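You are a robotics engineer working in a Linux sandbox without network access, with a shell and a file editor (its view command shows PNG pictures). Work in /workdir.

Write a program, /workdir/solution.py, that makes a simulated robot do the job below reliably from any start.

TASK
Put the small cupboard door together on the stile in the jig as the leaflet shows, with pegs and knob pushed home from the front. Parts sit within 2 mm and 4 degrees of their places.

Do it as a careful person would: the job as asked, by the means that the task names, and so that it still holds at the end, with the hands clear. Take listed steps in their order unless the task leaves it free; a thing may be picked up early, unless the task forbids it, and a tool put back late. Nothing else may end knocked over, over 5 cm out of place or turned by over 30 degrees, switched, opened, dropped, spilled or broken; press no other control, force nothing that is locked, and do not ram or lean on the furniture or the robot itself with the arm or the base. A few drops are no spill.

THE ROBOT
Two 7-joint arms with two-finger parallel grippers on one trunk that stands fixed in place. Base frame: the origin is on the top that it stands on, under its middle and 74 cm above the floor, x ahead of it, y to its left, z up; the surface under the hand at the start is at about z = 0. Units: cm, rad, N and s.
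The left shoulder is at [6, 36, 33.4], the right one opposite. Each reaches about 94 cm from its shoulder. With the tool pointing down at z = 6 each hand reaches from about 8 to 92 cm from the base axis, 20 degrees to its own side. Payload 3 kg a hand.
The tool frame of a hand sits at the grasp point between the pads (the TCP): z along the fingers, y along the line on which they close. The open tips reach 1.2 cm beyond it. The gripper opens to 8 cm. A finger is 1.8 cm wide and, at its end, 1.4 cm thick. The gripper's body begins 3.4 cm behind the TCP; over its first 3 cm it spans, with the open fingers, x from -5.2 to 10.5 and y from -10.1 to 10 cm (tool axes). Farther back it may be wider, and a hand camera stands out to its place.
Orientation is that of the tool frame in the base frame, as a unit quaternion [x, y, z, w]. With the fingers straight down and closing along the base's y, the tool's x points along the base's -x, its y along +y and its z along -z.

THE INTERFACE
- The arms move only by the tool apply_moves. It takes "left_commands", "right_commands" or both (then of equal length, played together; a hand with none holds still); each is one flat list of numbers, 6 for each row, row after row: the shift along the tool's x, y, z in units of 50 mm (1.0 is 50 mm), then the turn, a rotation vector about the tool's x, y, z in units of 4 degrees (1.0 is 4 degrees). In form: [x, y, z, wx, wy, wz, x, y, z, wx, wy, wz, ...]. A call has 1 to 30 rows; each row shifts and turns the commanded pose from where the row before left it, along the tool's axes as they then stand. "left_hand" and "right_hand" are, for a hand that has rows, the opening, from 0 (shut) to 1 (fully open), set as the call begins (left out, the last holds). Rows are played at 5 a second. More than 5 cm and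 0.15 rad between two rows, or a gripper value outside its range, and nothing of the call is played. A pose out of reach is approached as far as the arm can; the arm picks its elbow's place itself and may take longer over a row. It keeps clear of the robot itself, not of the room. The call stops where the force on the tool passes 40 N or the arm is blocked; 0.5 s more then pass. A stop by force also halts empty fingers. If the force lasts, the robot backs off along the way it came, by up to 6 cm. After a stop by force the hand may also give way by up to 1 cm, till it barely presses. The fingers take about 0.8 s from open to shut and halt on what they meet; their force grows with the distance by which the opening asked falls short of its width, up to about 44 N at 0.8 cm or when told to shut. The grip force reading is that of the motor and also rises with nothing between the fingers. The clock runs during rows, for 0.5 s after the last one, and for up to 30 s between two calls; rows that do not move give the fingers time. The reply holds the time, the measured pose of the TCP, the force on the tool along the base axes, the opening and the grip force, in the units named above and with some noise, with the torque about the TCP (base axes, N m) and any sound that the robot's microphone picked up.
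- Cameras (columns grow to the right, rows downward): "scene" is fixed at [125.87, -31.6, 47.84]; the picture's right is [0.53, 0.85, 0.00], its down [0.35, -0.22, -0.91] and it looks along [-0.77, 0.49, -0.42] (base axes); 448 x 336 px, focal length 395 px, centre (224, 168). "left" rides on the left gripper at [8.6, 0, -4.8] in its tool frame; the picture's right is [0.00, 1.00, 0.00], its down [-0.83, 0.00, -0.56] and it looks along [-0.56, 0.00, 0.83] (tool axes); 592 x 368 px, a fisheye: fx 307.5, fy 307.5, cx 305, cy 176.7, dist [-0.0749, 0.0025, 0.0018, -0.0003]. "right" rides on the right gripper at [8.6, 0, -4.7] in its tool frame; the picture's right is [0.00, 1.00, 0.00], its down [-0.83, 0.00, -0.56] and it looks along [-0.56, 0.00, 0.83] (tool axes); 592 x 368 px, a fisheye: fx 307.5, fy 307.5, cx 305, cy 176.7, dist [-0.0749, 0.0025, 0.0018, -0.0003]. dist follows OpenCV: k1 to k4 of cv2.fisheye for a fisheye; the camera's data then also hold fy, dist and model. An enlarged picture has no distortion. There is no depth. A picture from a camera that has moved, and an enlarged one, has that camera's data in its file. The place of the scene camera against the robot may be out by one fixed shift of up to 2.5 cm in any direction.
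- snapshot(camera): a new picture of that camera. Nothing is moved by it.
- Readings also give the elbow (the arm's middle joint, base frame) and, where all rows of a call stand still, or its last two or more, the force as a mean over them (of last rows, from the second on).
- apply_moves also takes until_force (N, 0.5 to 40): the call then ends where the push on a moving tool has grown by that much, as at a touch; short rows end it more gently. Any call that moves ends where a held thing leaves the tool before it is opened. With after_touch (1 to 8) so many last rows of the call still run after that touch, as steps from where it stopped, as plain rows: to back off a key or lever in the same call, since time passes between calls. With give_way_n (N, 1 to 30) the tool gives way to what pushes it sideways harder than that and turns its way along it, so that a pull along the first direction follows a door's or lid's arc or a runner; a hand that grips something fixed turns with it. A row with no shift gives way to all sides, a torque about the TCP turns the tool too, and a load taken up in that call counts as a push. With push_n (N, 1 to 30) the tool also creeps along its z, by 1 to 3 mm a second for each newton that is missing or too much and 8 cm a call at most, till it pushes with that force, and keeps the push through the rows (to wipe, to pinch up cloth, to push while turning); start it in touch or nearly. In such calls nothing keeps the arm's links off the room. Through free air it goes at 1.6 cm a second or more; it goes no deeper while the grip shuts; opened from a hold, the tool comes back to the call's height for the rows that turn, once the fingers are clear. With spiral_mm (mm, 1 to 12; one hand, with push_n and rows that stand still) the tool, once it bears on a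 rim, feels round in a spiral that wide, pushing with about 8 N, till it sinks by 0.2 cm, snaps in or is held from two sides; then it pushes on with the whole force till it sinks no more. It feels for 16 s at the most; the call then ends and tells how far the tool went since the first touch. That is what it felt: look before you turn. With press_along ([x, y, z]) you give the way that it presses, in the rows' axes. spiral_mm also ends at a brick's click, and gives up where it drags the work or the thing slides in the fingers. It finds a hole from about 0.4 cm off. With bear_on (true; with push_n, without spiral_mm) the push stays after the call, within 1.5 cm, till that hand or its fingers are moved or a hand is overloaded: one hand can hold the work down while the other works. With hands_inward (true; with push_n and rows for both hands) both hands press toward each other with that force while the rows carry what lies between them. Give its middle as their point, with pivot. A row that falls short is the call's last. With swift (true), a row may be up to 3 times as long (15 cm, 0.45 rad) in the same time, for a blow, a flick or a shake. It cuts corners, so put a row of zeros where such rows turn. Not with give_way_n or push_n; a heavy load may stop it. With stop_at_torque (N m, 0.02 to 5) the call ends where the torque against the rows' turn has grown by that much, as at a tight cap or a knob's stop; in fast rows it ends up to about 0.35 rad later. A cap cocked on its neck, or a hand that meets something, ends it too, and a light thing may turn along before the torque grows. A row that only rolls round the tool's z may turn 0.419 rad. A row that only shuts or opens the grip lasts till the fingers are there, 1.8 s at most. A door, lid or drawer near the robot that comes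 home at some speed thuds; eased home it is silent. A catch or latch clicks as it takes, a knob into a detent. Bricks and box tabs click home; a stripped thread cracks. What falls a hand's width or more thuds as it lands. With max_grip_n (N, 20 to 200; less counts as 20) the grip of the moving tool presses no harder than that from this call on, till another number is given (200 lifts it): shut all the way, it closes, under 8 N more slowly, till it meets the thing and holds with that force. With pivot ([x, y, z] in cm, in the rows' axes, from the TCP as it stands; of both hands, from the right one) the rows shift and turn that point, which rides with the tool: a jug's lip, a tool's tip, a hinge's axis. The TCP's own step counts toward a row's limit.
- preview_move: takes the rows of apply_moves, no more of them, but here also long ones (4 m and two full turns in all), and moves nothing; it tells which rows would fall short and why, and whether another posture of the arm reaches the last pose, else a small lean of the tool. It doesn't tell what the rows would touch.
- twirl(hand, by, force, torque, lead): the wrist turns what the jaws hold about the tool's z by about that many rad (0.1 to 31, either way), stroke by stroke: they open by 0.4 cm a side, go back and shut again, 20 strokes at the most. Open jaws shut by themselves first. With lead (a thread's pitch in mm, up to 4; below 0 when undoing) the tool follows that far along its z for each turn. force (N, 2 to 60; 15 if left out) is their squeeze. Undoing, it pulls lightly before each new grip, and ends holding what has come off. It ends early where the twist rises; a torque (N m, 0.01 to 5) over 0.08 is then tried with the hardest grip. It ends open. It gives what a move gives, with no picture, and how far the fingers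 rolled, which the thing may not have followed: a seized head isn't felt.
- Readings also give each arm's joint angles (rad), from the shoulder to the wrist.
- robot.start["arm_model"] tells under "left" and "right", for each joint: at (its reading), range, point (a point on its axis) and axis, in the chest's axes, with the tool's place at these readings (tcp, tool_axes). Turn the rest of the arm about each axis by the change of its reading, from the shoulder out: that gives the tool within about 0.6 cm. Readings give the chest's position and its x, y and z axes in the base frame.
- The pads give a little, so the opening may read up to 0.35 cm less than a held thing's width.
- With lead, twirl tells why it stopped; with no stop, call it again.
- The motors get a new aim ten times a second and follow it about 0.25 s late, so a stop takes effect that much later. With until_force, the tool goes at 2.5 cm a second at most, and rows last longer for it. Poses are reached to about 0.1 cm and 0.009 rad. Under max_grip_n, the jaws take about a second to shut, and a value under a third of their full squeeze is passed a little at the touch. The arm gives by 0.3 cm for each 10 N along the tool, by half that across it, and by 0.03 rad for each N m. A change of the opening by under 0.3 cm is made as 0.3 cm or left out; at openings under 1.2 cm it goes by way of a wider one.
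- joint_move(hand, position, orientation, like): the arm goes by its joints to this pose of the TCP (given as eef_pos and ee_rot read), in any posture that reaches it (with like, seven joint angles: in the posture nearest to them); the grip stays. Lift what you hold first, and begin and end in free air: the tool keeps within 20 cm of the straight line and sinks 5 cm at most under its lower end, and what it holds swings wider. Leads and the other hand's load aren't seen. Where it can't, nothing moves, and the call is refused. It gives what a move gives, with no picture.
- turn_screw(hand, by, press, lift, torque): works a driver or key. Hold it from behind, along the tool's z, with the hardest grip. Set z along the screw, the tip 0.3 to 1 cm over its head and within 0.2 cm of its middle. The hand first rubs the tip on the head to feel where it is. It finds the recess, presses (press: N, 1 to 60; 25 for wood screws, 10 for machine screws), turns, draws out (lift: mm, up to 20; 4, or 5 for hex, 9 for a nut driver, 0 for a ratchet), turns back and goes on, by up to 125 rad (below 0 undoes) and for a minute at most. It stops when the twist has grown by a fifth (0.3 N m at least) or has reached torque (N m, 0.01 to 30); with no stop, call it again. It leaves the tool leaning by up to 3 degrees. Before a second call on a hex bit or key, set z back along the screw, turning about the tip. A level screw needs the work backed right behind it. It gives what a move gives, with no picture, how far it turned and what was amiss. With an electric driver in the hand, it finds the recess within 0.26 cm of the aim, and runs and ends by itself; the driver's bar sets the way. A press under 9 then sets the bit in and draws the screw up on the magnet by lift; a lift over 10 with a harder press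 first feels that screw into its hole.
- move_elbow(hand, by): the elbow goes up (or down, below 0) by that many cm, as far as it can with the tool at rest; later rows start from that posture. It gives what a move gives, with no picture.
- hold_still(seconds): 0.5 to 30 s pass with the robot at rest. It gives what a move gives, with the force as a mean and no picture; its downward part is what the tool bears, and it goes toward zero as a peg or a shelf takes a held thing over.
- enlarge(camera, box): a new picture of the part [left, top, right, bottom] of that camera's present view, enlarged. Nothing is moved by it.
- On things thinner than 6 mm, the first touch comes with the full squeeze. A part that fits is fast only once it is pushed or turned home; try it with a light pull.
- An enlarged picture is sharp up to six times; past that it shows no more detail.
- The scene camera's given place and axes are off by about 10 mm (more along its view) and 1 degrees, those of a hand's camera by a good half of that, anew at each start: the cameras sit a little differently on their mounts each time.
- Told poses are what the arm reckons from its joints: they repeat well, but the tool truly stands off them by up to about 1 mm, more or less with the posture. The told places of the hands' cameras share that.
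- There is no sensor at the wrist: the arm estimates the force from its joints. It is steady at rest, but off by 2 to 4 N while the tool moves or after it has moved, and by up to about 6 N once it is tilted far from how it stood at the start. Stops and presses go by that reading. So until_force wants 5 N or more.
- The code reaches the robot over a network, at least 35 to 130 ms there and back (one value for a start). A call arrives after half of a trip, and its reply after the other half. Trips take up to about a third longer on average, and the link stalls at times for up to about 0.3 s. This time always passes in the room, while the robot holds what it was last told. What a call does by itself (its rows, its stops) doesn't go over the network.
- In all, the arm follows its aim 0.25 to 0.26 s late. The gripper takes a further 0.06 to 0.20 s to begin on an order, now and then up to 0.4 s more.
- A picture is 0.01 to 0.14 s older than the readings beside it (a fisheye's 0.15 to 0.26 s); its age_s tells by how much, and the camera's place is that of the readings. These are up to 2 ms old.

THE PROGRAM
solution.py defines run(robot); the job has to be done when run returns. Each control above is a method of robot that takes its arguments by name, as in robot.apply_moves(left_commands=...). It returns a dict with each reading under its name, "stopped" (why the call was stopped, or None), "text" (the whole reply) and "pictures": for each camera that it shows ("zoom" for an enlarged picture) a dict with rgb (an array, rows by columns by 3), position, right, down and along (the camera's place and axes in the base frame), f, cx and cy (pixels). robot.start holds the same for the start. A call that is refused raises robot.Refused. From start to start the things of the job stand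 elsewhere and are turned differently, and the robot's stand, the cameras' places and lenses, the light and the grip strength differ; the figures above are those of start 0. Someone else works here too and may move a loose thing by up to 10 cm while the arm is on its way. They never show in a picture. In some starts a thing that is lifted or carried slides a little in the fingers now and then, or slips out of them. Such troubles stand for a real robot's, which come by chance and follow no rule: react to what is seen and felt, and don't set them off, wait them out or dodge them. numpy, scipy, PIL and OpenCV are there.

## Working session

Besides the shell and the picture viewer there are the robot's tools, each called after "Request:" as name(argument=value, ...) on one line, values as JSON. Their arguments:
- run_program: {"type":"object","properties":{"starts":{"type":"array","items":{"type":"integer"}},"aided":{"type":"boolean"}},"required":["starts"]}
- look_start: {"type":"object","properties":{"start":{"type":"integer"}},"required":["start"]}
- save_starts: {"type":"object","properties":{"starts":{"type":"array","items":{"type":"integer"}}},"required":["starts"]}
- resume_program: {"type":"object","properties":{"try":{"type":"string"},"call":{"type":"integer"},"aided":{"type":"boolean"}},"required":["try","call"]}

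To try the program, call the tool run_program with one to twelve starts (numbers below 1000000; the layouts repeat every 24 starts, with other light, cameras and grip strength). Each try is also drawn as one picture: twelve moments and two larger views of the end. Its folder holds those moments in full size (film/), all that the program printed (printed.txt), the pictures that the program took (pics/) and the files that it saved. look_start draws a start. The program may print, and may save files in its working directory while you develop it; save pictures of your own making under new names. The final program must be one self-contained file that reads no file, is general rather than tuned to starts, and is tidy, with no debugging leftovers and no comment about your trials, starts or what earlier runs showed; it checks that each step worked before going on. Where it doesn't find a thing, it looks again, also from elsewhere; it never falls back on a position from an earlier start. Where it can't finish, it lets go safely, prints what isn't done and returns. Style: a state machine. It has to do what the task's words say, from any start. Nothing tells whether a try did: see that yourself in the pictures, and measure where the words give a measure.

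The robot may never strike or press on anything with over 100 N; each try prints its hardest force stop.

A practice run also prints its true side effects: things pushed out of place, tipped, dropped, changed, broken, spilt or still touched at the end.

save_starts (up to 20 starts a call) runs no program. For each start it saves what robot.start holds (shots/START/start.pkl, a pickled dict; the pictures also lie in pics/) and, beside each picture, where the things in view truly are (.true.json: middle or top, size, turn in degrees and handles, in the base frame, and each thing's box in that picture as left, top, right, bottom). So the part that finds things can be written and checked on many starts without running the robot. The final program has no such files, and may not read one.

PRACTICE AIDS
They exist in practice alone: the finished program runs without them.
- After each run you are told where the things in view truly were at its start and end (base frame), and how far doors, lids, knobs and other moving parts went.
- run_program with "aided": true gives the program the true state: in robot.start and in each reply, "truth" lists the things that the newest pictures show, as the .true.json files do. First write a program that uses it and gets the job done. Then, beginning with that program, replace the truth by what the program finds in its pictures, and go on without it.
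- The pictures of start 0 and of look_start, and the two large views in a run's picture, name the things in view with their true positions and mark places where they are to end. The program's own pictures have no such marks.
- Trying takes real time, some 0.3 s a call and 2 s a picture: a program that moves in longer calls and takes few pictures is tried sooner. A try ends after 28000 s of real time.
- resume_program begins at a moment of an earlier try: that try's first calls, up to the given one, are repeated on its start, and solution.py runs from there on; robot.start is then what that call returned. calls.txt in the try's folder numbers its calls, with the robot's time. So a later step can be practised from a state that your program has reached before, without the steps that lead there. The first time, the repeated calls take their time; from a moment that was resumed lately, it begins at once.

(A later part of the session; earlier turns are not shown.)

```bash
cd /workdir; cat src/c_models.py src/d_vision.py
```

```text
# ----------------------------------------------------------------------------
# The things of the job. Board frame: x along the stiles, y from the door's
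# front to its back, z up from the table.
# ----------------------------------------------------------------------------
DECK = 1.4                                   # top of the board
HINGE_AT = shift(0, 5, 6)                    # the hinge stile in the board frame
JOINTS = (-10.0, 0.0, 10.0)                  # mortises along a stile
SOCKETS = [(-25.0, y) for y in (-10.0, -1.0, 8.0)]
SOCKET_TOP = 4.0
PANEL_RACKS = [(25.0, 4.0), (25.0, 11.5)]
PEG_CRADLES = [(x, -11.5) for x in (18.5, 23.0, 27.5, 32.0)]
KNOB_CRADLE = (25.0, -4.5)
CRADLE_TOP = 3.2
SHANK = 1.9


def stile_shape(holes, foot=-1.6):
    """Mortises toward +z."""
    s = Shape()
    s.block(both(13), both(1), (foot, 1.6), tone=1)
    side = [(-11.03, 0.425), (-8.97, 0.425), (-8.97, 0.33), (-1.03, 0.33), (-1.03, 0.425)]
    side += [(-x, y) for x, y in side[::-1]]
    s.mark([(x, y, 1.6) for x, y in side] + [(x, -y, 1.6) for x, y in side[::-1]], Z)
    for x, face in itertools.product(holes, (-1, 1)):
        s.hole((x, face, 0.4), face * Y, 0.33)
    return s


def rail_shape():
    """Length along z, width along x. An end rail has its one groove toward +x."""
    s = Shape()
    s.block(both(1.6), both(1), both(4.5), tone=1)
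    for end in (-1, 1):
        s.boxes += Boxes.span(both(1), both(0.4), (4.4 * end, 6.9 * end))
        s.loft([oblong(both(1), both(0.4), 4.5 * end), oblong(both(1), both(0.4), 6.7 * end),
                oblong(both(0.88), both(0.28), 6.9 * end)], ends=(False, True), tone=1)
        for face in (-1, 1):
            s.hole((0, 0.4 * face, 5.7 * end), face * Y, 0.33)
    return s


def panel_shape():
    """Height along z, width along x, a raised field on both faces."""
    s = Shape()
    s.block(both(3.92), both(0.29), both(5.05), tone=1)
    s.boxes += Boxes.span(both(2.3), both(0.65), both(3.4))
    return s


def pin_shape(head):
    """The shank along +y from the shoulder at the origin."""
    s = Shape()
    s.turned(head + [(0, 0.31), (SHANK - 0.2, 0.31), (SHANK, 0.17)])
    return s


def board_shape():
    s = Shape()
    s.boxes += Boxes.span(both(35), both(17), (0, DECK))
    for a, b in zip(oblong(both(35), both(17), DECK), np.roll(oblong(both(35), both(17), DECK), -1, axis=0)):
        s.edge(a, b, Z, Z, warm=np.cross(b - a, Z))
    s.block(both(14), (2.8, 7.2), (DECK, 5.2), skip=-Z)
    s.block(both(14), (6.03, 7.2), (5.2, 7.2), skip=-Z)
    for x, y in SOCKETS:
        s.block(both(2.2, x), both(1.5, y), (DECK, SOCKET_TOP), skip=-Z)
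        s.mark(oblong(both(1.05, x), both(0.45, y), SOCKET_TOP), Z)
    for (x, y), side in itertools.product(PANEL_RACKS, (-1, 1)):
        s.block((x + 3.03 * side, x + 4.83 * side), both(1.1, y), (DECK, 3.9), skip=-Z)
    for (x, y), side in itertools.product(PEG_CRADLES + [KNOB_CRADLE], (-1, 1)):
        s.block((x + 0.33 * side, x + 0.8 * side), (y + 0.4, y + 1.7), (DECK, CRADLE_TOP), skip=-Z)
    for x, y in PEG_CRADLES:
        s.boxes += Boxes.span(both(0.25, x), (y - 0.9, y - 0.3), (DECK, 2.55))
    s.boxes += Boxes.span(both(0.25, KNOB_CRADLE[0]), both(0.3, KNOB_CRADLE[1] - 1.65), (DECK, 2.1))
    return s


def leaflet_shape():
    """The sheet rises from its front edge, at the origin, toward +y."""
    s = Shape()
    s.block(both(21), (0, 0.3), (0, 30.5), tone=0)
    s.place(turn(X, -30 * DEG))
    s.boxes += Boxes.span(both(21), (1, 19.3), (0, 0.5))
    return s


BOARD, LEAFLET = board_shape(), leaflet_shape()
HINGE_STILE, KNOB_STILE = stile_shape(JOINTS[::2], foot=-0.8), stile_shape(JOINTS)
RAIL, PANEL = rail_shape(), panel_shape()
PEG = pin_shape([(-1.2, 0.44), (-0.92, 0.65), (0, 0.65)])
KNOB = pin_shape([(-2.4, 0.6), (-2.0, 1.1), (-1.3, 1.1), (-0.7, 0.55), (-0.2, 0.8), (0, 0.8)])

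# The hand in its tool frame: body, flange, wrist knob, counter box, camera and its stalk.
HAND = (Boxes.span(both(2.1), (-10.2, 10.2), (-11, -3.4)) + Boxes.span(both(3.1), both(6), (-11.5, -7))
        + Boxes.span(both(4.2), both(4.2), (-17, -11.3)) + Boxes.span((-5.2, -2), both(1.8), (-8.5, -4.5))
        + Boxes.span((0, 9), both(2.4), (-16, -11.5)).at(turn(Z, 225 * DEG))
        + Boxes.span(both(1.6), both(1.6), both(1.4)).at(shift(9.6, 0, -7) @ turn(Y, -34 * DEG))
        + Boxes.span((2, 9), both(0.6), (-10, -7)))
CAMERA_MOUNT = frame(np.array([-0.562, 0, 0.827]), np.array([-0.827, 0, -0.562]), (8.6, 0, -4.75))


def fingers(gap):
    boxes = Boxes()
    for side in (-1, 1):
        boxes += Boxes.span(both(0.9), (side * gap / 2, side * (gap / 2 + 1.4)), (-1.0, 1.2))
        boxes += Boxes.span(both(1.0), (side * (gap / 2 + 0.6), side * (gap / 2 + 2.0)), (-1.9, -0.9))
        boxes += Boxes.span(both(1.1), (side * (gap / 2 + 1.1), side * (gap / 2 + 2.65)), (-3.5, -1.9))
    return boxes


# ----------------------------------------------------------------------------
# Pictures and the fitting of shapes to their edges
# ----------------------------------------------------------------------------
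class Lens:
    """What has been learnt of one camera: how it truly sits, and its colours."""

    def __init__(self, slack):
        self.fix = np.eye(4)
        self.slack = np.array(slack)
        self.blue, self.wood = -0.45, 0.35


class View:
    """One picture as that of a pinhole camera."""

    def __init__(self, picture, lens, robot_boxes=None):
        rgb = np.asarray(picture["rgb"])
        self.f, self.centre = float(picture["f"]), np.array([picture["cx"], picture["cy"]]) - 0.5
        self.valid = np.ones(rgb.shape[:2], bool)
        if picture.get("model") == "fisheye":
            old = np.array([[self.f, 0, self.centre[0]], [0, picture["fy"], self.centre[1]], [0, 0, 1]])
            self.f, self.centre = 0.8 * self.f, np.array([400.0, 260.0])
            new = np.array([[self.f, 0, self.centre[0]], [0, self.f, self.centre[1]], [0, 0, 1]])
            maps = cv2.fisheye.initUndistortRectifyMap(old, np.array(picture["dist"], float), np.eye(3),
                                                       new, (800, 520), cv2.CV_32FC1)
            self.valid = cv2.remap(np.ones(rgb.shape[:2], np.float32), *maps, cv2.INTER_LINEAR) > 0.99
            rgb = cv2.remap(rgb, *maps, cv2.INTER_LINEAR)
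        self.rgb, self.lens = rgb, lens
        self.robot_boxes = Boxes() if robot_boxes is None else robot_boxes
        axes = np.column_stack([picture["right"], picture["down"], picture["along"]])
        self.told = pose(Rotation.from_matrix(axes).as_matrix(), picture["position"])
        self.sway = np.eye(4)
        soft = cv2.GaussianBlur(rgb.astype(np.float32), (0, 0), 0.7)
        logs = np.log(soft + 12)
        self.warmth = logs[..., 0] - logs[..., 2]
        self.redness = logs[..., 0] - logs[..., 1]
        self.light = soft.mean(axis=2)
        self.layers = np.dstack([np.sqrt(self.light + 8) / 7, self.warmth, self.redness])

    @property
    def pose(self):
        return self.told @ self.lens.fix @ self.sway

    @property
    def eye(self):
        return self.pose[:3, 3]

    def project(self, points):
        """Pixels of the points, and which of them are in the picture."""
        p = carry(inv(self.pose), points)
        pixels = self.centre + self.f * p[..., :2] / np.maximum(p[..., 2:], 0.5)
        rows, columns = self.valid.shape
        inside = ((p[..., 2] > 0.5) & (pixels[..., 0] > 1) & (pixels[..., 1] > 1)
                  & (pixels[..., 0] < columns - 2) & (pixels[..., 1] < rows - 2))
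        return pixels, inside & self.pick(self.valid, pixels)

    @staticmethod
    def pick(image, pixels):
        column = np.clip(pixels[..., 0] + 0.5, 0, image.shape[1] - 1).astype(int)
        row = np.clip(pixels[..., 1] + 0.5, 0, image.shape[0] - 1).astype(int)
        return image[row, column]

    def outline(self, body, screens, count=400, by_colour=False):
        """Points on the body's visible edges (in its frame) and the edges' normals in the picture.

        by_colour takes only the outline against the ground, with the normals toward the warmer side.
        """
        edges = body.shape.edges
        sight = unit(carry(inv(body.pose), self.eye) - edges[:, :2].mean(axis=1))
        one, two = (sight * edges[:, 2]).sum(axis=1), (sight * edges[:, 3]).sum(axis=1)
        thin = np.minimum(np.abs(one), np.abs(two)) < 0.06
        rim = one * two < 0
        keep = np.where(body.shape.smooth, rim, (np.maximum(one, two) > 0.06) & (rim | ~thin))
        if by_colour:
            keep &= edges[:, 4].any(axis=1) & (rim | (one == two))
        edges = edges[keep]
        ends = carry(inv(self.pose) @ body.pose, edges[:, :2])
        lengths = norm(edges[:, 1] - edges[:, 0], axis=1)
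        seen = norm(np.cross(ends[:, 1] - ends[:, 0], unit(ends.mean(axis=1))), axis=1)
        marks = np.concatenate([[0], np.cumsum(seen)])
        if marks[-1] < 1e-6:
            return np.zeros((0, 3)), np.zeros((0, 2))
        step = max(marks[-1] / (4 * count), 3 * norm(ends, axis=2).min() / self.f)
        places = np.arange(step / 2, marks[-1], step)
        which = np.searchsorted(marks, places) - 1
        share = (places - marks[which]) / seen[which]
        way = edges[which, 1] - edges[which, 0]
        points = edges[which, 0] + share[:, None] * way
        world = carry(body.pose, points)
        pixels, good = self.project(world)
        ahead, _ = self.project(carry(body.pose, points + 0.02 * way / lengths[which, None]))
        good[good] = ~(screens.grown(-0.03) + self.robot_boxes).hide(self.eye, world[good])
        chosen = np.nonzero(good)[0]
        if len(chosen) > count:
            chosen = chosen[np.linspace(0, len(chosen) - 1, count).astype(int)]
        normals = unit(ahead - pixels)[:, ::-1] * [1, -1]
        if by_colour:
            aside, _ = self.project(carry(body.pose, points + 0.02 * edges[which, 4]))
            normals *= np.sign(((aside - pixels) * normals).sum(axis=1))[:, None]
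        return points[chosen], normals[chosen]

    def edges_near(self, pixels, normals, reach, by_colour=False):
        """Offsets and strengths of the clearest edges that cross each normal."""
        stride = max(1.0, reach / 14)
        offsets = np.arange(-math.ceil(reach / stride) - 2, math.ceil(reach / stride) + 3) * stride
        layers = self.layers if stride < 1.5 else cv2.GaussianBlur(self.layers, (0, 0), 0.5 * stride)
        tangents = normals[:, ::-1] * [-1, 1]
        strips = []
        for aside in (-2 * stride, 0, 2 * stride):
            grid = (pixels + aside * tangents)[:, None] + offsets[:, None] * normals[:, None]
            strip = cv2.remap(layers, grid.astype(np.float32), None, cv2.INTER_LINEAR,
                              borderMode=cv2.BORDER_REPLICATE)
            strips.append(strip[:, 2:] - strip[:, :-2])
        if by_colour:
            slope = 0.6 * np.min([strip[..., 1] for strip in strips], axis=0)
        else:
            slope = norm(sum(strips), axis=2) / 3 - 0.5 * norm(strips[0] - strips[2], axis=2)
        before, here, after = slope[:, :-2], slope[:, 1:-1], slope[:, 2:]
        peaks = np.where((here >= before) & (here > after), here, 0)
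        best = np.argsort(-peaks, axis=1)[:, :4]
        before, here, after, strength = (np.take_along_axis(a, best, 1) for a in (before, here, after, peaks))
        fine = 0.5 * (after - before) / np.maximum(2 * here - before - after, 1e-6)
        return offsets[2:-2][best] + stride * np.clip(fine, -0.5, 0.5), strength


FAINT = 0.035


def fit(views, slack, around=(), rough=(), reach=(0.3, 0.15, 0.08), lenses=(), sway=None, count=300):
    """Move the bodies, and the cameras if named, till their edges meet those in the views.

    slack maps each body to how far it may go: six numbers in its own frame, a pair of a frame
    and such numbers, or None for one that only goes along with its base. rough and reach list
    how far, in cm, each round looks: first for steps in colour, then for any edge.
    Returns for each body the share of its visible edge points that lie on an edge, and their number.
    """
    bodies = list(slack)
    free = [b for b in bodies if slack[b] is not None]
    things = free + list(lenses) + (list(views) if sway is not None else [])
    fields = ["place" if t in free else "fix" if t in lenses else "sway" for t in things]
    column = {thing: 6 * k for k, thing in enumerate(things)}
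    state, origin, pivot, widths = np.zeros(6 * len(things)), {}, {}, []
    for thing, field in zip(things, fields):
        given = slack[thing] if field == "place" else thing.slack if field == "fix" else sway
        pivot[thing] = inv(thing.pose) @ given[0] if len(given) == 2 else np.eye(4)
        origin[thing] = thing.place if field == "place" else np.eye(4)
        widths.append(np.maximum(given[1] if len(given) == 2 else given, 1e-5))
        if field != "place":
            state[column[thing]:column[thing] + 6] = untwist(getattr(thing, field))
    stiffness = 1 / np.concatenate(widths + [np.zeros(0)]) ** 2

    tally = {}
    for span, by_colour in [(r, True) for r in rough] + [(r, False) for r in reach]:
        screens = boxes_of(bodies + [b for b in around if b not in slack])
        groups = []
        for view, body in itertools.product(views, bodies):
            points, normals = view.outline(body, screens, count, by_colour)
            if len(points) >= 4:
                world = carry(body.pose, points)
                pixels, _ = view.project(world)
                width = max(3.0, span * view.f / np.median(norm(world - view.eye, axis=1)))
                offsets, strength = view.edges_near(pixels, normals, width, by_colour)
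                aims = (pixels * normals).sum(axis=1)[:, None] + offsets
                groups.append((view, body, points, normals, aims, strength, width))
        for share in (0.7, 0.5, 0.3, 0.2) if things else (0.2,):
            square, pull = np.diag(stiffness), -stiffness * state
            tally = {body: np.zeros(2) for body in bodies}
            for view, body, points, normals, aims, strength, width in groups:
                p = carry(inv(view.pose) @ body.pose, points)
                pixels = view.centre + view.f * p[:, :2] / p[:, 2:]
                misses = aims - (pixels * normals).sum(axis=1)[:, None]
                scale = max(0.9, share * width)
                belief = np.clip(strength / 0.12, 0, 1) * (strength > FAINT) / (1 + (misses / scale) ** 2) ** 2
                miss = np.take_along_axis(misses, belief.argmax(axis=1)[:, None], 1)[:, 0]
                weight = belief.max(axis=1) / max(1.0, 0.5 * scale) ** 2 * min(1.0, 120 / len(points))
                near = max(1.3, 0.03 * view.f / np.median(p[:, 2]))
                tally[body] += ((np.abs(misses) < near) & (strength > FAINT)).any(axis=1).sum(), len(points)
                grad = np.column_stack([normals, -(normals * p[:, :2]).sum(axis=1) / p[:, 2]]) * view.f / p[:, 2:]
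                blocks = [(column[c], -np.hstack([grad, np.cross(p, grad)])) for c in (view.lens, view) if c in column]
                for mover in body.lineage():
                    if mover in column:
                        into = inv(mover.pose @ pivot[mover]) @ view.pose
                        turned = grad @ into[:3, :3].T
                        blocks.append((column[mover], np.hstack([turned, np.cross(carry(into, p), turned)])))
                for i, a in blocks:
                    pull[i:i + 6] += a.T @ (weight * miss)
                    for j, b in blocks:
                        square[i:i + 6, j:j + 6] += a.T @ (weight[:, None] * b)
            state += np.linalg.solve(square, pull)
            for thing, field in zip(things, fields):
                step = twist(state[column[thing]:column[thing] + 6])
                setattr(thing, field, origin[thing] @ pivot[thing] @ step @ inv(pivot[thing]))
    return {body: (float(hits / max(total, 1)), int(total)) for body, (hits, total) in tally.items()}
```

```bash
cd /workdir; cat src/e_robot.py src/f_find.py
```

```text
# ----------------------------------------------------------------------------
# The arms: clearance, paths, moves and pictures
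# ----------------------------------------------------------------------------
class Trouble(Exception):
    """A step did not work."""


class Arm(Body):
    """One arm. As a body it is its tool frame, on which a held part rides."""

    def __init__(self, name, model, chest):
        super().__init__(name, None, np.eye(4))
        self.name, self.chain = name, Chain(model, chest)
        self.lens = Lens([0.6, 0.6, 1.0, 0.012, 0.012, 0.012])
        self.q, self.gap, self.force, self.load = self.chain.at, 8.0, np.zeros(3), None
        shoulder, _, upper, elbow, wrist, _, flange = self.chain.points
        bend, side, back = self.chain.axes[3], self.chain.axes[5], -self.chain.tool[:3, 2]
        fore = self.chain.axes[4] * np.sign(self.chain.axes[4] @ (wrist - elbow))
        balls = [(1, shoulder + s * (upper - shoulder), 6.3) for s in (0.45, 0.7, 0.95)]
        balls += [(2, elbow + s * bend, 5.8) for s in (-6, 0, 6)]
        balls += [(4, wrist - s * fore + t * side, r) for s, t, r in
                  ((35, 0, 5.8), (29, 0, 5.8), (23, 0, 5.6), (18, 5, 4.6), (12, 8, 4), (6, 9, 4), (0, 8, 5.2))]
        balls += [(5, wrist + s * side, 5.2) for s in (-1, 3)]
        balls += [(5, flange + s * back, 4.8) for s in (7.5, 11, 14.5)]
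        self.ball_links, self.ball_points, self.ball_radii = (np.array(c) for c in zip(*balls))
        self.column = Boxes.span(both(8, shoulder[0]), both(8, shoulder[1]), (0, shoulder[2] + 6))
        self.column += Boxes.span((shoulder[0] - 16, shoulder[0] + 9), both(10, shoulder[1]), (0, 14))

    def balls(self, links):
        m = links[:, self.ball_links]
        return np.einsum("nkab,kb->nka", m[..., :3, :3], self.ball_points) + m[..., :3, 3]

    def limbs(self, q=None, swell=0.9):
        """Boxes round the links."""
        links = self.chain.links(self.q if q is None else q)
        poses = links[0, self.ball_links].copy()
        poses[:, :3, 3] = self.balls(links)[0]
        return Boxes(poses, swell * self.ball_radii[:, None] * np.ones(3))

    @property
    def boxes(self):
        return (HAND + fingers(self.gap)).at(self.pose) + self.limbs()


class Rig:
    """The robot, and the bodies that it has to keep clear of."""

    def __init__(self, robot):
        self.robot, self.rng = robot, np.random.default_rng(1)
        start = robot.start
        chest = pose(np.array(start["chest axes"]).T, start["chest position"])
        self.arms = self.left, self.right = [Arm(n, start["arm_model"][n], chest) for n in ("left", "right")]
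        self.scene_lens = Lens([1.5, 1.5, 2.5, 0.02, 0.02, 0.02])
        self.scene = start["pictures"]["scene"]
        self.room = (Boxes.span((-40, 140), both(120), (-20, 0)) + Boxes.span((-20, 8), both(8), (0, 110))
                     + self.left.column + self.right.column)
        self.bodies = []
        self.read(start)

    def other(self, arm):
        return self.right if arm is self.left else self.left

    def read(self, reply):
        for arm in self.arms:
            if arm.name + "_eef_pos" in reply:
                arm.pose = pose(Rotation.from_quat(reply[arm.name + "_ee_rot"]).as_matrix(),
                                reply[arm.name + "_eef_pos"])
                arm.q = np.array(reply[arm.name + "_joint angles"])
                arm.gap = reply[arm.name + "_finger_gap"]
                arm.force = np.array(reply[arm.name + "_wrist_force"])
        return reply

    # -- clearance -----------------------------------------------------------
    def obstacles(self, arm, ignore=(), alone=False):
        bodies = [b for b in self.bodies if b not in ignore and arm not in b.lineage()]
        return self.room + boxes_of(bodies) + (Boxes() if alone else self.other(arm).boxes.grown(1.0))

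    def shell(self, arm, gap=None):
        """The hand with what it holds, in the tool frame."""
        boxes = HAND + fingers(arm.gap if gap is None else gap)
        return boxes + arm.load.shape.boxes.at(arm.load.place) if arm.load else boxes

    def clearance(self, arm, q, shell, obstacles):
        """How far hand and links stay from the obstacles in each posture; links count as 1.5 cm thicker."""
        links = arm.chain.links(q)
        tools, balls = links[:, 6] @ arm.chain.tool, arm.balls(links)
        gaps = obstacles.distances(balls[:, 2:].reshape(-1, 3)).min(axis=0).reshape(len(links), -1)
        gaps = (gaps - arm.ball_radii[2:]).min(axis=1) - 1.5
        own = np.einsum("nba,nkb->nka", tools[:, :3, :3], balls[:, :11] - tools[:, None, :3, 3])
        own = shell.distances(own.reshape(-1, 3)).min(axis=0).reshape(len(links), -1) - arm.ball_radii[:11]
        return np.minimum(np.minimum(gaps, own.min(axis=1) - 0.5), shell.gaps(tools, obstacles))

    def postures(self, arm, goals, tries=8):
        """Postures for each goal, (goals, tries, 7), and how awkward each is (inf where it falls short)."""
        goals = np.reshape(goals, (-1, 4, 4))
        chain = arm.chain
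        seeds = np.tile(chain.at, (len(goals), tries, 1))
        way = goals[:, :3, 3] - 15 * goals[:, :3, 2] - chain.points[0]
        seeds[..., 0] = chain.axes[0, 2] * np.arctan2(way[:, 1], way[:, 0])[:, None]
        seeds[..., 1:6] = 0.5, 0, 1.8, 0, 1.2
        seeds[..., 6] = np.resize([0.8, -2.4, -0.8], tries)
        seeds[:, 4:, :6] += self.rng.normal(size=seeds[:, 4:, :6].shape) * [0.3, 0.2, 0.4, 0.2, 1.0, 0.4]
        seeds[:, 3] = arm.q
        q, ok = chain.solve(np.repeat(goals, tries, axis=0), seeds, 36, 0.08)
        cost = (4 * np.maximum(0.45 - chain.room(q), 0) + 0.8 * np.abs(q[:, 2]) + 0.2 * np.abs(q[:, 4])
                + 3 * np.maximum(0.85 - q[:, 3], 0) + 2 * np.maximum(0.35 - q[:, 5], 0))
        ok &= (chain.room(q) > 0.12) & (q[:, 3] > 0.6)
        return q.reshape(len(goals), tries, 7), np.where(ok, cost, np.inf).reshape(len(goals), tries)

    def reachable(self, arm, goals, shell, obstacles, margin, tries=8):
        """For each goal the best posture that is clear, and its awkwardness."""
        q, cost = self.postures(arm, goals, tries)
        ok = np.isfinite(cost)
        if ok.any():
            cost[ok] = np.where(self.clearance(arm, q[ok], shell, obstacles) > margin, cost[ok], np.inf)
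        best = (cost + 0.1 * norm(q - arm.q, axis=2)).argmin(axis=1)
        rows = np.arange(len(q))
        return q[rows, best], cost[rows, best]

    # -- moves ---------------------------------------------------------------
    def leg_is_clear(self, arm, a, b, shell, obstacles, margins):
        share = np.linspace(0, 1, 4 + int(np.abs(b - a) @ [30, 30, 20, 20, 10, 10, 5]))
        q = a + share[:, None] * (b - a)
        path = arm.chain.forward(q)[:, :3, 3]
        way = unit(path[-1] - path[0])
        along = np.clip((path - path[0]) @ way, 0, norm(path[-1] - path[0]))
        if (norm(path - path[0] - along[:, None] * way, axis=1).max() > 17
                or path[:, 2].min() < min(path[0, 2], path[-1, 2]) - 4):
            return False
        need = np.minimum(2.0, np.minimum(margins[0] + 0.15 * norm(path - path[0], axis=1),
                                          margins[1] + 0.15 * norm(path - path[-1], axis=1)))
        return all((self.clearance(arm, q[part], shell, obstacles) > need[part]).all()
                   for part in (slice(2, None, 5), slice(None)))

    def route(self, arm, goal, barred):
        """Postures that lead to the goal posture in clear joint moves."""
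        shell, obstacles = self.shell(arm), self.obstacles(arm)
        nodes = np.array([arm.q, goal])
        for count in (0, 20, 60):
            if count:
                ends = arm.chain.forward(nodes[:2])
                shares = np.concatenate([[0, 0, 1, 1, 0.5, 0.5], self.rng.uniform(0, 1, count)])
                seeds = arm.q + shares[:, None] * (goal - arm.q)
                aims = arm.chain.forward(seeds)
                aims[:, :3, 3] = ends[0, :3, 3] + shares[:, None] * (ends[1, :3, 3] - ends[0, :3, 3])
                aims[:6, 2, 3] += 6, 16, 6, 16, 8, 20
                aims[6:, :3, 3] += self.rng.normal(size=(count, 3)) * [7, 7, 0]
                aims[6:, 2, 3] = self.rng.uniform(22, 48, count)
                extra = arm.chain.solve(aims, seeds, 12)[0]
                extra = extra[(self.clearance(arm, extra, shell, obstacles) > 1.5) & (arm.chain.room(extra) > 0.1)]
                nodes = np.vstack([nodes, extra])
            margins = np.minimum(2.0, self.clearance(arm, nodes, shell, obstacles) - 0.25)
            costs = norm(nodes[:, None] - nodes[None], axis=2) + 1.0
            for a, b in barred:
                costs[np.ix_(norm(nodes - a, axis=1) < 0.1, norm(nodes - b, axis=1) < 0.1)] = np.inf
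            clear = set()
            for _ in range(60):
                _, before = dijkstra(costs, indices=0, return_predecessors=True)
                if before[1] < 0:
                    break
                path = [1]
                while path[0]:
                    path.insert(0, before[path[0]])
                for a, b in zip(path, path[1:]):
                    if (a, b) not in clear and not self.leg_is_clear(arm, nodes[a], nodes[b], shell, obstacles,
                                                                     margins[[a, b]]):
                        costs[a, b] = np.inf
                        break
                    clear.add((a, b))
                else:
                    return nodes[path[1:]]
        raise Trouble(f"no clear way for the {arm.name} arm")

    def travel(self, arm, goal):
        """Go through free air to the goal posture."""
        barred = []
        for _ in range(5):
            for q in self.route(arm, goal, barred):
                aim = arm.chain.forward(q)[0]
                try:
                    reply = self.read(self.robot.joint_move(
                        hand=arm.name, position=aim[:3, 3].tolist(), like=q.tolist(),
                        orientation=Rotation.from_matrix(aim[:3, :3]).as_quat().tolist()))
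                except self.robot.Refused:
                    barred.append((arm.q, q))
                    break
                if reply["stopped"] or apart(arm.pose, aim)[0] > 1:
                    raise Trouble(f"the {arm.name} arm was stopped on its way: {reply['stopped']}")
            else:
                return
        raise Trouble(f"the {arm.name} arm refuses every way")

    def go(self, arm, goal, margin=0.5):
        q, cost = self.reachable(arm, goal, self.shell(arm), self.obstacles(arm), margin, 24)
        if not np.isfinite(cost[0]):
            raise Trouble(f"out of the {arm.name} arm's reach")
        self.travel(arm, q[0])

    def play(self, arm, rows, **options):
        """Play rows of shifts (cm) and turns (rad); the reply is that of the last call made."""
        rows = np.reshape(rows, (-1, 6)) / ([5.0] * 3 + [4 * DEG] * 3)
        for first in range(0, len(rows), 30):
            options[arm.name + "_commands"] = rows[first:first + 30].ravel().tolist()
            reply = self.read(self.robot.apply_moves(**options))
            if reply["stopped"]:
                break
        return reply

    @staticmethod
    def rows(start, goal, step):
        far, angle = apart(start, goal)
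        count = max(1, math.ceil(far / step), math.ceil(angle / min(0.1, 0.08 * step)))
        marks = [between(start, goal, k / count) for k in range(count + 1)]
        return [untwist(inv(a) @ b) for a, b in zip(marks, marks[1:])]

    def glide(self, arm, goal, step=1.5, **options):
        """Move the tool on a straight line, by so many cm a row. Tells whether nothing stopped it."""
        return not self.play(arm, self.rows(arm.pose, goal, step), **options)["stopped"]

    def settle(self, arm, goal, step=1.5, within=0.025):
        """Glide through free air, then take up what is left of the error."""
        for _ in range(4):
            if not self.glide(arm, goal, step):
                raise Trouble(f"the {arm.name} hand met something")
            far, angle = apart(arm.pose, goal)
            if far < within and angle < within / 6:
                break
        if far > 0.4 or angle > 0.04:
            raise Trouble(f"the {arm.name} hand falls short")

    def jaws(self, arm, gap, **options):
        self.play(arm, np.zeros((1, 6)), **{arm.name + "_hand": float(np.clip(gap / 8, 0, 1))}, **options)

    # -- pictures ------------------------------------------------------------
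    def view_of(self, picture, arm):
        own = Boxes() if arm is None else (HAND.only([0]) + fingers(arm.gap)).at(arm.pose)
        others = boxes_of([a for a in self.arms if a is not arm])
        return View(picture, arm.lens if arm else self.scene_lens, own.grown(0.12) + others)

    def picture(self, arm, points):
        """An enlarged picture of the points by the arm's camera, or by the scene camera for None."""
        data = self.robot.start["pictures"][arm.name if arm else "scene"]
        if arm:
            p = carry(inv(arm.pose @ CAMERA_MOUNT @ arm.lens.fix), points)
            angle = np.arctan2(norm(p[:, :2], axis=1), p[:, 2])
            spread = angle * (1 + data["dist"][0] * np.minimum(angle, 1.2) ** 2)
            pixels = unit(p[:, :2]) * spread[:, None] * data["f"] + [data["cx"], data["cy"]]
        else:
            pixels = View(data, self.scene_lens).project(points)[0]
        size = np.array(data["rgb"].shape[1::-1])
        low, high = np.clip(pixels.min(axis=0), 0, size), np.clip(pixels.max(axis=0), 0, size)
        half = np.clip((high - low) / 2, size / 12, 215)
        middle = np.clip((low + high) / 2, half, size - half)
        box = np.concatenate([np.maximum(middle - half, 0), np.minimum(middle + half, size)])
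        reply = self.robot.enlarge(camera=arm.name if arm else "scene", box=box.round().astype(int).tolist())
        return self.view_of(reply["pictures"]["zoom"], arm)

    def viewpoint(self, arm, target, eyes, penalties=None, unlike=()):
        """A clear posture from which the arm's camera, at one of the eyes, looks at the target.

        Cameras that are turned as in the views named by unlike count as worse.
        """
        goals, costs = [], []
        for k, eye in enumerate(eyes):
            aim = frame(target - eye, np.cross(target - eye, [0.6, 0.8, 0.01]), eye)
            for roll in np.arange(10) * math.pi / 5:
                camera = aim @ turn(Z, roll) @ turn(X, -0.08)
                goals.append(camera @ inv(CAMERA_MOUNT))
                costs.append((0 if penalties is None else penalties[k])
                             + sum(max(0, camera[:3, 1] @ v.told[:3, 1]) ** 2 for v in unlike))
        goals, costs = np.array(goals), np.array(costs, float)
        shell, obstacles = self.shell(arm), self.obstacles(arm)
        keep = (goals[:, 2, 2] < 0.2) & (shell.gaps(goals, obstacles) > 2)
        if not keep.any():
            return None, np.inf
        q, cost = self.reachable(arm, goals[keep], shell, obstacles, 1.5, 5)
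        cost += costs[keep] + 0.3 * norm(q - arm.q, axis=1)
        return q[cost.argmin()], cost.min()

    def park(self, arm):
        """Draw the arm back, high on its own side."""
        goal = frame(-Z, Y, arm.chain.points[0] * [1, 1.35, 0] + [33, 0, 46])
        if apart(arm.pose, goal)[0] > 3:
            self.go(arm, goal)


# ----------------------------------------------------------------------------
# Finding things
# ----------------------------------------------------------------------------
def grid(*axes):
    return np.array(list(itertools.product(*axes)), float)


def on_table(places):
    """Poses from rows of x, y and turn."""
    places = np.atleast_2d(places)
    m = np.tile(np.eye(4), (len(places), 1, 1))
    m[:, 0, 0] = m[:, 1, 1] = np.cos(places[:, 2])
    m[:, 1, 0], m[:, 0, 1] = np.sin(places[:, 2]), -np.sin(places[:, 2])
    m[:, :2, 3] = places[:, :2]
    return m


def likeness(views, images, poses, points, pattern):
    """How well the images, read at the points of each pose, follow the pattern (-1 to 1)."""
    score = np.zeros(len(poses))
    for first in range(0, len(poses), 2000):
        part = poses[first:first + 2000]
        world = points @ part[:, :3, :3].transpose(0, 2, 1) + part[:, None, :3, 3]
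        total, weight = 0, 0.35 * len(points)
        for view, image in zip(views, images):
            pixels, seen = view.project(world)
            values = view.pick(image, pixels)
            count = np.maximum(seen.sum(axis=1), 1)
            a = (values - ((values * seen).sum(axis=1) / count)[:, None]) * seen
            b = (pattern - ((pattern * seen).sum(axis=1) / count)[:, None]) * seen
            total += count * (a * b).sum(axis=1) / np.sqrt(
                ((a * a).sum(axis=1) + 0.002 * count) * ((b * b).sum(axis=1) + 0.05 * count))
            weight += count
        score[first:first + 2000] = total / weight
    return score


def climb(score, places, spread, rng, rounds=7):
    """The best place near the most promising ones, and its score."""
    values = score(places)
    for k in range(rounds):
        best = np.argsort(-values)[:max(3, 20 - 4 * k)]
        trials = np.repeat(places[best], 30, axis=0)
        trials += rng.normal(size=trials.shape) * spread * 0.7 ** k
        places, values = np.vstack([places[best], trials]), np.concatenate([values[best], score(trials)])
    return places[values.argmax()], values.max()


def find_board(views, rng, near=None):
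    """The board's pose from its colours: blue within its rim, wood in the jig, cherry in the racks."""
    blue = np.vstack([grid(np.arange(-33, 34, 6), (-15, -5, 0, 10, 15), [DECK]),
                      grid((-33, 33), np.arange(-12, 13, 4), [DECK])])
    table = np.vstack([grid(np.arange(-33, 34, 4), (-19.5, 19.5), [DECK]),
                       grid((-37.5, 37.5), np.arange(-16, 17, 3), [DECK])])
    wood = np.vstack([grid(np.arange(-11, 12, 2), [5], [7.2]), grid(np.arange(-11, 12, 3), [-11], [3.4])])
    cherry = grid((23, 25, 27), (4, 11.5), (6, 9))
    points = np.vstack([blue, table, wood, cherry])
    pattern = np.repeat([-1.0, 0.2, 1.0, 2.0], [len(blue), len(table), len(wood), len(cherry)])
    images = [cv2.GaussianBlur(np.clip(v.warmth, -0.45, 0.3), (0, 0), v.f / 200) for v in views]
    if near is None:
        places = grid(np.arange(20, 85, 3.5), np.arange(-45, 46, 3.5), np.arange(0, 360, 7.5) * DEG)
    else:
        places = grid(np.arange(-12, 13, 2), np.arange(-12, 13, 2), np.arange(-12, 13, 3) * DEG)
        places += near[0, 3], near[1, 3], math.atan2(near[1, 0], near[0, 0])
    place, score = climb(lambda p: likeness(views, images, on_table(p), points, pattern),
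                         places, np.array([1.5, 1.5, 0.05]), rng)
    return on_table(place)[0], score
```

```bash
cd /workdir; cat dev/lib.py dev/rec.py dev/pfit.py dev/truth.py dev/mini.py
```

```text
import pickle,glob,time,sys
exec(''.join(open(f).read() for f in sorted(glob.glob('/workdir/src/*.py'))))
np.set_printoptions(precision=3,suppress=True,linewidth=150)
def draw(v,bodies,sc=1,extra=()):
    im=cv2.resize(v.rgb[...,::-1].copy(),None,fx=sc,fy=sc,interpolation=cv2.INTER_CUBIC if sc>=1 else cv2.INTER_AREA)
    scr=boxes_of(list(bodies)+list(extra))
    for k,b in enumerate(bodies):
        pts,n=v.outline(b,scr,900)
        if len(pts):
            px,_=v.project(carry(b.pose,pts))
            for p in (px+0.5)*sc: cv2.circle(im,(int(p[0]),int(p[1])),0,[(0,255,0),(0,0,255),(255,0,255),(0,255,255)][k%4],-1)
    return im
def sheet(ims,nc,out='/workdir/dev/m.png'):
    h=max(i.shape[0] for i in ims); w=max(i.shape[1] for i in ims); nr=(len(ims)+nc-1)//nc
    M=np.zeros((nr*h,nc*w,3),np.uint8)
    for k,i in enumerate(ims):
        r,c=divmod(k,nc); M[r*h:r*h+i.shape[0],c*w:c*w+i.shape[1]]=i
    cv2.imwrite(out,M)
def ortho(v,F,xr,yr,s,grid=1):
    A,Bq=np.meshgrid(np.arange(xr[0],xr[1],1/s)+.5/s,np.arange(yr[0],yr[1],1/s)+.5/s)
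    px,ok=v.project(carry(F,np.dstack([A,Bq,0*A])))
    im=cv2.remap(v.rgb[...,::-1].copy(),px.astype('f4'),None,cv2.INTER_CUBIC)
    for g in np.arange(math.ceil(xr[0]/grid)*grid,xr[1],grid):
        x=int((g-xr[0])*s); im[::4,x]=(0,255,0); cv2.putText(im,f'{g:g}',(x,12),0,.4,(0,0,255),1)
    for g in np.arange(math.ceil(yr[0]/grid)*grid,yr[1],grid):
        y=int((g-yr[0])*s); im[y,::4]=(0,255,0); cv2.putText(im,f'{g:g}',(0,y),0,.4,(0,0,255),1)
    return im
def unpack(r):
    if isinstance(r,str): return r
    r['pictures']={c:{**p,'rgb':cv2.imdecode(np.frombuffer(p['rgb'],np.uint8),1)} for c,p in r['pictures'].items()}; return r
def records(d):
    f=open(d+'/rec.pkl','rb')
    while True:
        try: n,kw,r=pickle.load(f)
        except EOFError: return
        yield n,kw,unpack(r)
class End(BaseException): pass
class Replay:
    class Refused(Exception): pass
    def __init__(s,d,upto=10**9):
        s.it=records(d); s.start=next(s.it)[2]; s.n=0; s.upto=upto; s.truth=s.start.get('truth'); s.time=0
    def __getattr__(s,name):
        def call(**kw):
            s.n+=1
            try: n,k,r=next(s.it)
            except StopIteration: raise End('end')
            if n!=name or s.n>s.upto: raise End(f'call {s.n}: recorded {n}, asked {name}')
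            if isinstance(r,str): raise s.Refused(r)
            s.time=r.get('time',s.time)
            if r.get('truth'): s.truth=r['truth']
            return r
        return call
def true_things(start):
    import json
    T={}
    for c in ['scene','right','left']:
        for t in json.load(open(f'/workdir/shots/{start%24}/pics/000_{c}.true.json'))['things']: T[t['name'],tuple(t['centre'])]=t
    return list(T.values())
def true_board(start):
    b=[t for t in true_things(start) if t['name']=='door board'][0]; return shift(*b['centre'][:2],0)@turn(Z,135*DEG)


import pickle, time as _time
np.set_printoptions(precision=3, suppress=True, linewidth=170)
def _pack(r):
    r=dict(r); r['pictures']={c:{**p,'rgb':cv2.imencode('.png',p['rgb'])[1].tobytes()} for c,p in r.get('pictures',{}).items()}
    return r
class Rec:
    def __init__(s,robot):
        s.r=robot; s.start=robot.start; s.Refused=robot.Refused; s.f=open('rec.pkl','wb'); pickle.dump(('start',{},_pack(robot.start)),s.f); s.n=0; s.truth=robot.start.get('truth'); s.time=0
    def __getattr__(s,name):
        def call(**kw):
            s.n+=1
            try: r=getattr(s.r,name)(**kw)
            except s.Refused as e:
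                print('   [refused]',name,e); pickle.dump((name,kw,str(e)),s.f); s.f.flush(); raise
            pickle.dump((name,kw,_pack(r)),s.f); s.f.flush()
            s.time=r.get('time',s.time)
            if r.get('truth'): s.truth=r['truth']
            if r['stopped']: print(f'   [call {s.n} {name} stopped]',r['stopped'][:150])
            for k in r:
                if 'sound' in k or 'hear' in k or 'microphone' in k: print(f'   [call {s.n}]',k,r[k])
            return r
        return call
_run=run
def run(robot):
    t=_time.time()
    try: _run(Rec(robot))
    finally: print('real',round(_time.time()-t),'cpu',round(_time.process_time()))
def pfit(views,make,P,around,reach=(.3,.2,.1,.06),fixed=(),prior=0.3):
    """make(P)-> list of Body ; optimise dict P"""
    keys=[k for k in P if k not in fixed]; P0=dict(P)
    for span in reach:
        bodies=make(P); scr=boxes_of(bodies+list(around))
        alts=[make({**P,k:P[k]+1e-3}) for k in keys]
        J=[];A=[];St=[];W=[]
        for v in views:
            for bi,b in enumerate(bodies):
                pts,n=v.outline(b,scr,600)
                if len(pts)<4: continue
                E=b.shape.edges; d=E[:,1]-E[:,0]; s=np.clip(((pts[:,None]-E[None,:,0])*d).sum(2)/(d*d).sum(1),0,1)
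                dist=norm(pts[:,None]-E[None,:,0]-s[...,None]*d,axis=2); w=dist.argmin(1); s=s[np.arange(len(w)),w][:,None]
                px,_=v.project(carry(b.pose,pts)); dep=np.median(norm(carry(b.pose,pts)-v.eye,axis=1))
                width=max(3,span*v.f/dep); off,st=v.edges_near(px,n,width)
                Jk=[]
                for a in alts:
                    E2=a[bi].shape.edges; p2,_=v.project(carry(a[bi].pose,E2[w,0]*(1-s)+E2[w,1]*s)); Jk.append(((p2-px)*n).sum(1)/1e-3)
                J.append(np.array(Jk).T);A.append(off);St.append(st);W.append(np.full(len(pts),width))
        J,A,St,W=map(np.concatenate,(J,A,St,W)); x=np.zeros(len(keys))
        for share in(.6,.4,.3,.2,.2):
            m=A-(J@x)[:,None]; sc=np.maximum(.9,share*W)[:,None]
            bel=np.clip(St/.12,0,1)*(St>FAINT)/(1+(m/sc)**2)**2; k=bel.argmax(1); mm=m[np.arange(len(k)),k]; w=bel.max(1)/np.maximum(1,.5*sc[:,0])**2
            H=J.T@(w[:,None]*J)+np.eye(len(keys))/prior**2
            x+=np.linalg.solve(H,J.T@(w*mm)-(x+np.array([P[k]-P0[k] for k in keys]))/prior**2)
        P={**P,**{k:P[k]+d for k,d in zip(keys,x)}}
    sd=np.sqrt(np.diag(inv(H)))
    print(' '.join(f'{k}={P[k]:.3f}({s:.3f})' for k,s in zip(keys,sd)),'inl',np.mean(np.abs(mm)<1.3).round(2))
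    return P
import json,numpy as np,pickle
for i in range(24):
    T={}
    things=[]
    for c in ['scene','right','left']:
        for t in json.load(open(f'shots/{i}/pics/000_{c}.true.json'))['things']:
            k=(t['name'],tuple(t['centre']))
            if k not in T: T[k]=t
    b=[t for t in T.values() if t['name']=='door board'][0]
    a=np.radians(b['yaw']); R=np.array([[np.cos(a),np.sin(a)],[-np.sin(a),np.cos(a)]])
    d=pickle.load(open(f'shots/{i}/start.pkl','rb'))
    s=d['pictures']['scene']
    print('start',i,'board',b['centre'],b['yaw'],'L',d['left_eef_pos'],'R',d['right_eef_pos'],'cam',s['position'],s['f'])
    for t in T.values():
        if t is b: continue
        p=R@(np.array(t['centre'][:2])-b['centre'][:2])
        if i<3 or 'rail' in t['name'] or 'leaflet' in t['name']:
            print('   ',t['name'],np.round(p,1),t['centre'][2],t['size'] if i<3 else '','yaw',(t['yaw']-b['yaw']+180)%360-180,'tilt',t['tilt'],t['foot_top_z'],{k:v for k,v in t.items() if k not in ('name','centre','size','yaw','tilt','foot_top_z','box')} or '')
import pickle
np.set_printoptions(precision=3,suppress=True,linewidth=150)
CAMT=pose(Rotation.from_matrix(np.array([[0,1,0],[-0.827,0,-0.562],[-0.562,0,0.827]]).T).as_matrix(),[8.6,0,-4.75])
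class Bot:
    def __init__(s,robot):
        s.r=robot; d=s.last=robot.start; s.log=[]; s.rng=np.random.default_rng(0)
        s.ch={h:Chain(d['arm_model'][h],pose(np.array(d['chest axes']).T,d['chest position'])) for h in('left','right')}
    def T(s,h): return pose(Rotation.from_quat(s.last[h+'_ee_rot']).as_matrix(),s.last[h+'_eef_pos'])
    def q(s,h): return np.array(s.last[h+'_joint angles'])
    def rows(s,A,B,step=4.0,ang=0.13):
        rv=rotvec(inv(A)@B)
        n=max(1,math.ceil(norm(B[:3,3]-A[:3,3])/step),math.ceil(norm(rv)/ang))
        out=[]
        for k in range(n):
            R=A[:3,:3]@Rotation.from_rotvec(rv*k/n).as_matrix()
            out.append(list(R.T@(B[:3,3]-A[:3,3])/n/5)+list(rv/n/np.radians(4)))
        return out
    def rep(s,w,h,B):
        E=untwist(inv(B)@s.T(h))
        print(w,h,'err',E,'q',s.last[h+'_joint angles'],'F',s.last[h+'_wrist_force'],'gap',s.last[h+'_finger_gap'],s.last[h+'_gripper_force'],'t',s.last['time'],s.last['stopped'] or '')
    def go(s,h,B,step=4.0,ang=0.13,**kw):
        rows=s.rows(s.T(h),B,step,ang)
        for i in range(0,len(rows),30):
            s.last=s.r.apply_moves(**{h+'_commands':[float(x) for r in rows[i:i+30] for x in r]},**kw)
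            if s.last['stopped']: break
        s.rep('go',h,B)
    def grip(s,h,w,n=5,**kw):
        s.last=s.r.apply_moves(**{h+'_commands':[0.]*6*n,h+'_hand':w/8},**kw); s.rep('grip',h,s.T(h))
    def jm(s,h,B):
        c=s.ch[h]; q0=s.q(h); seeds=s.rng.uniform(c.low,c.high,(40,7)); seeds[:,0]*=0.5; seeds[:,2]*=0.5; seeds[0]=q0
        q,ok=c.solve(B,seeds,60,0.1)
        if not ok.any(): print('no ik'); return False
        cost=np.where(ok,norm(q-q0,axis=1)-3*np.minimum(c.room(q),0.5)+np.abs(q[:,2]),99); like=q[cost.argmin()]
        try:
            s.last=s.r.joint_move(hand=h,position=[float(x) for x in B[:3,3]],orientation=[float(x) for x in Rotation.from_matrix(B[:3,:3]).as_quat()],like=[float(x) for x in like])
        except s.r.Refused as e:
            print('refused',e,like); return False
        s.rep('jm',h,B); print('    like',like)
        return True
    def zoom(s,cam,box,tag=''):
        r=s.r.enlarge(camera=cam,box=[int(b) for b in box]); p=r['pictures']['zoom']
        s.log.append(dict(cam=cam,tag=tag,box=box,pic=p,read={k:v for k,v in s.last.items() if k not in('pictures',)},truth=r.get('truth'))); return p
    def snap(s,cam,tag=''):
        r=s.r.snapshot(camera=cam); p=r['pictures'][cam]
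        s.log.append(dict(cam=cam,tag=tag,pic=p,read={k:v for k,v in s.last.items() if k not in('pictures',)},truth=r.get('truth'))); return p
    def save(s): pickle.dump(s.log,open('log.pkl','wb'))
def look(eye,at,down):
    a=unit(np.array(at,float)-eye)
    return frame(a,np.array(down,float),eye)@inv(CAMT)
def cbox(h): return [305-h,177-h,305+h,177+h]
```

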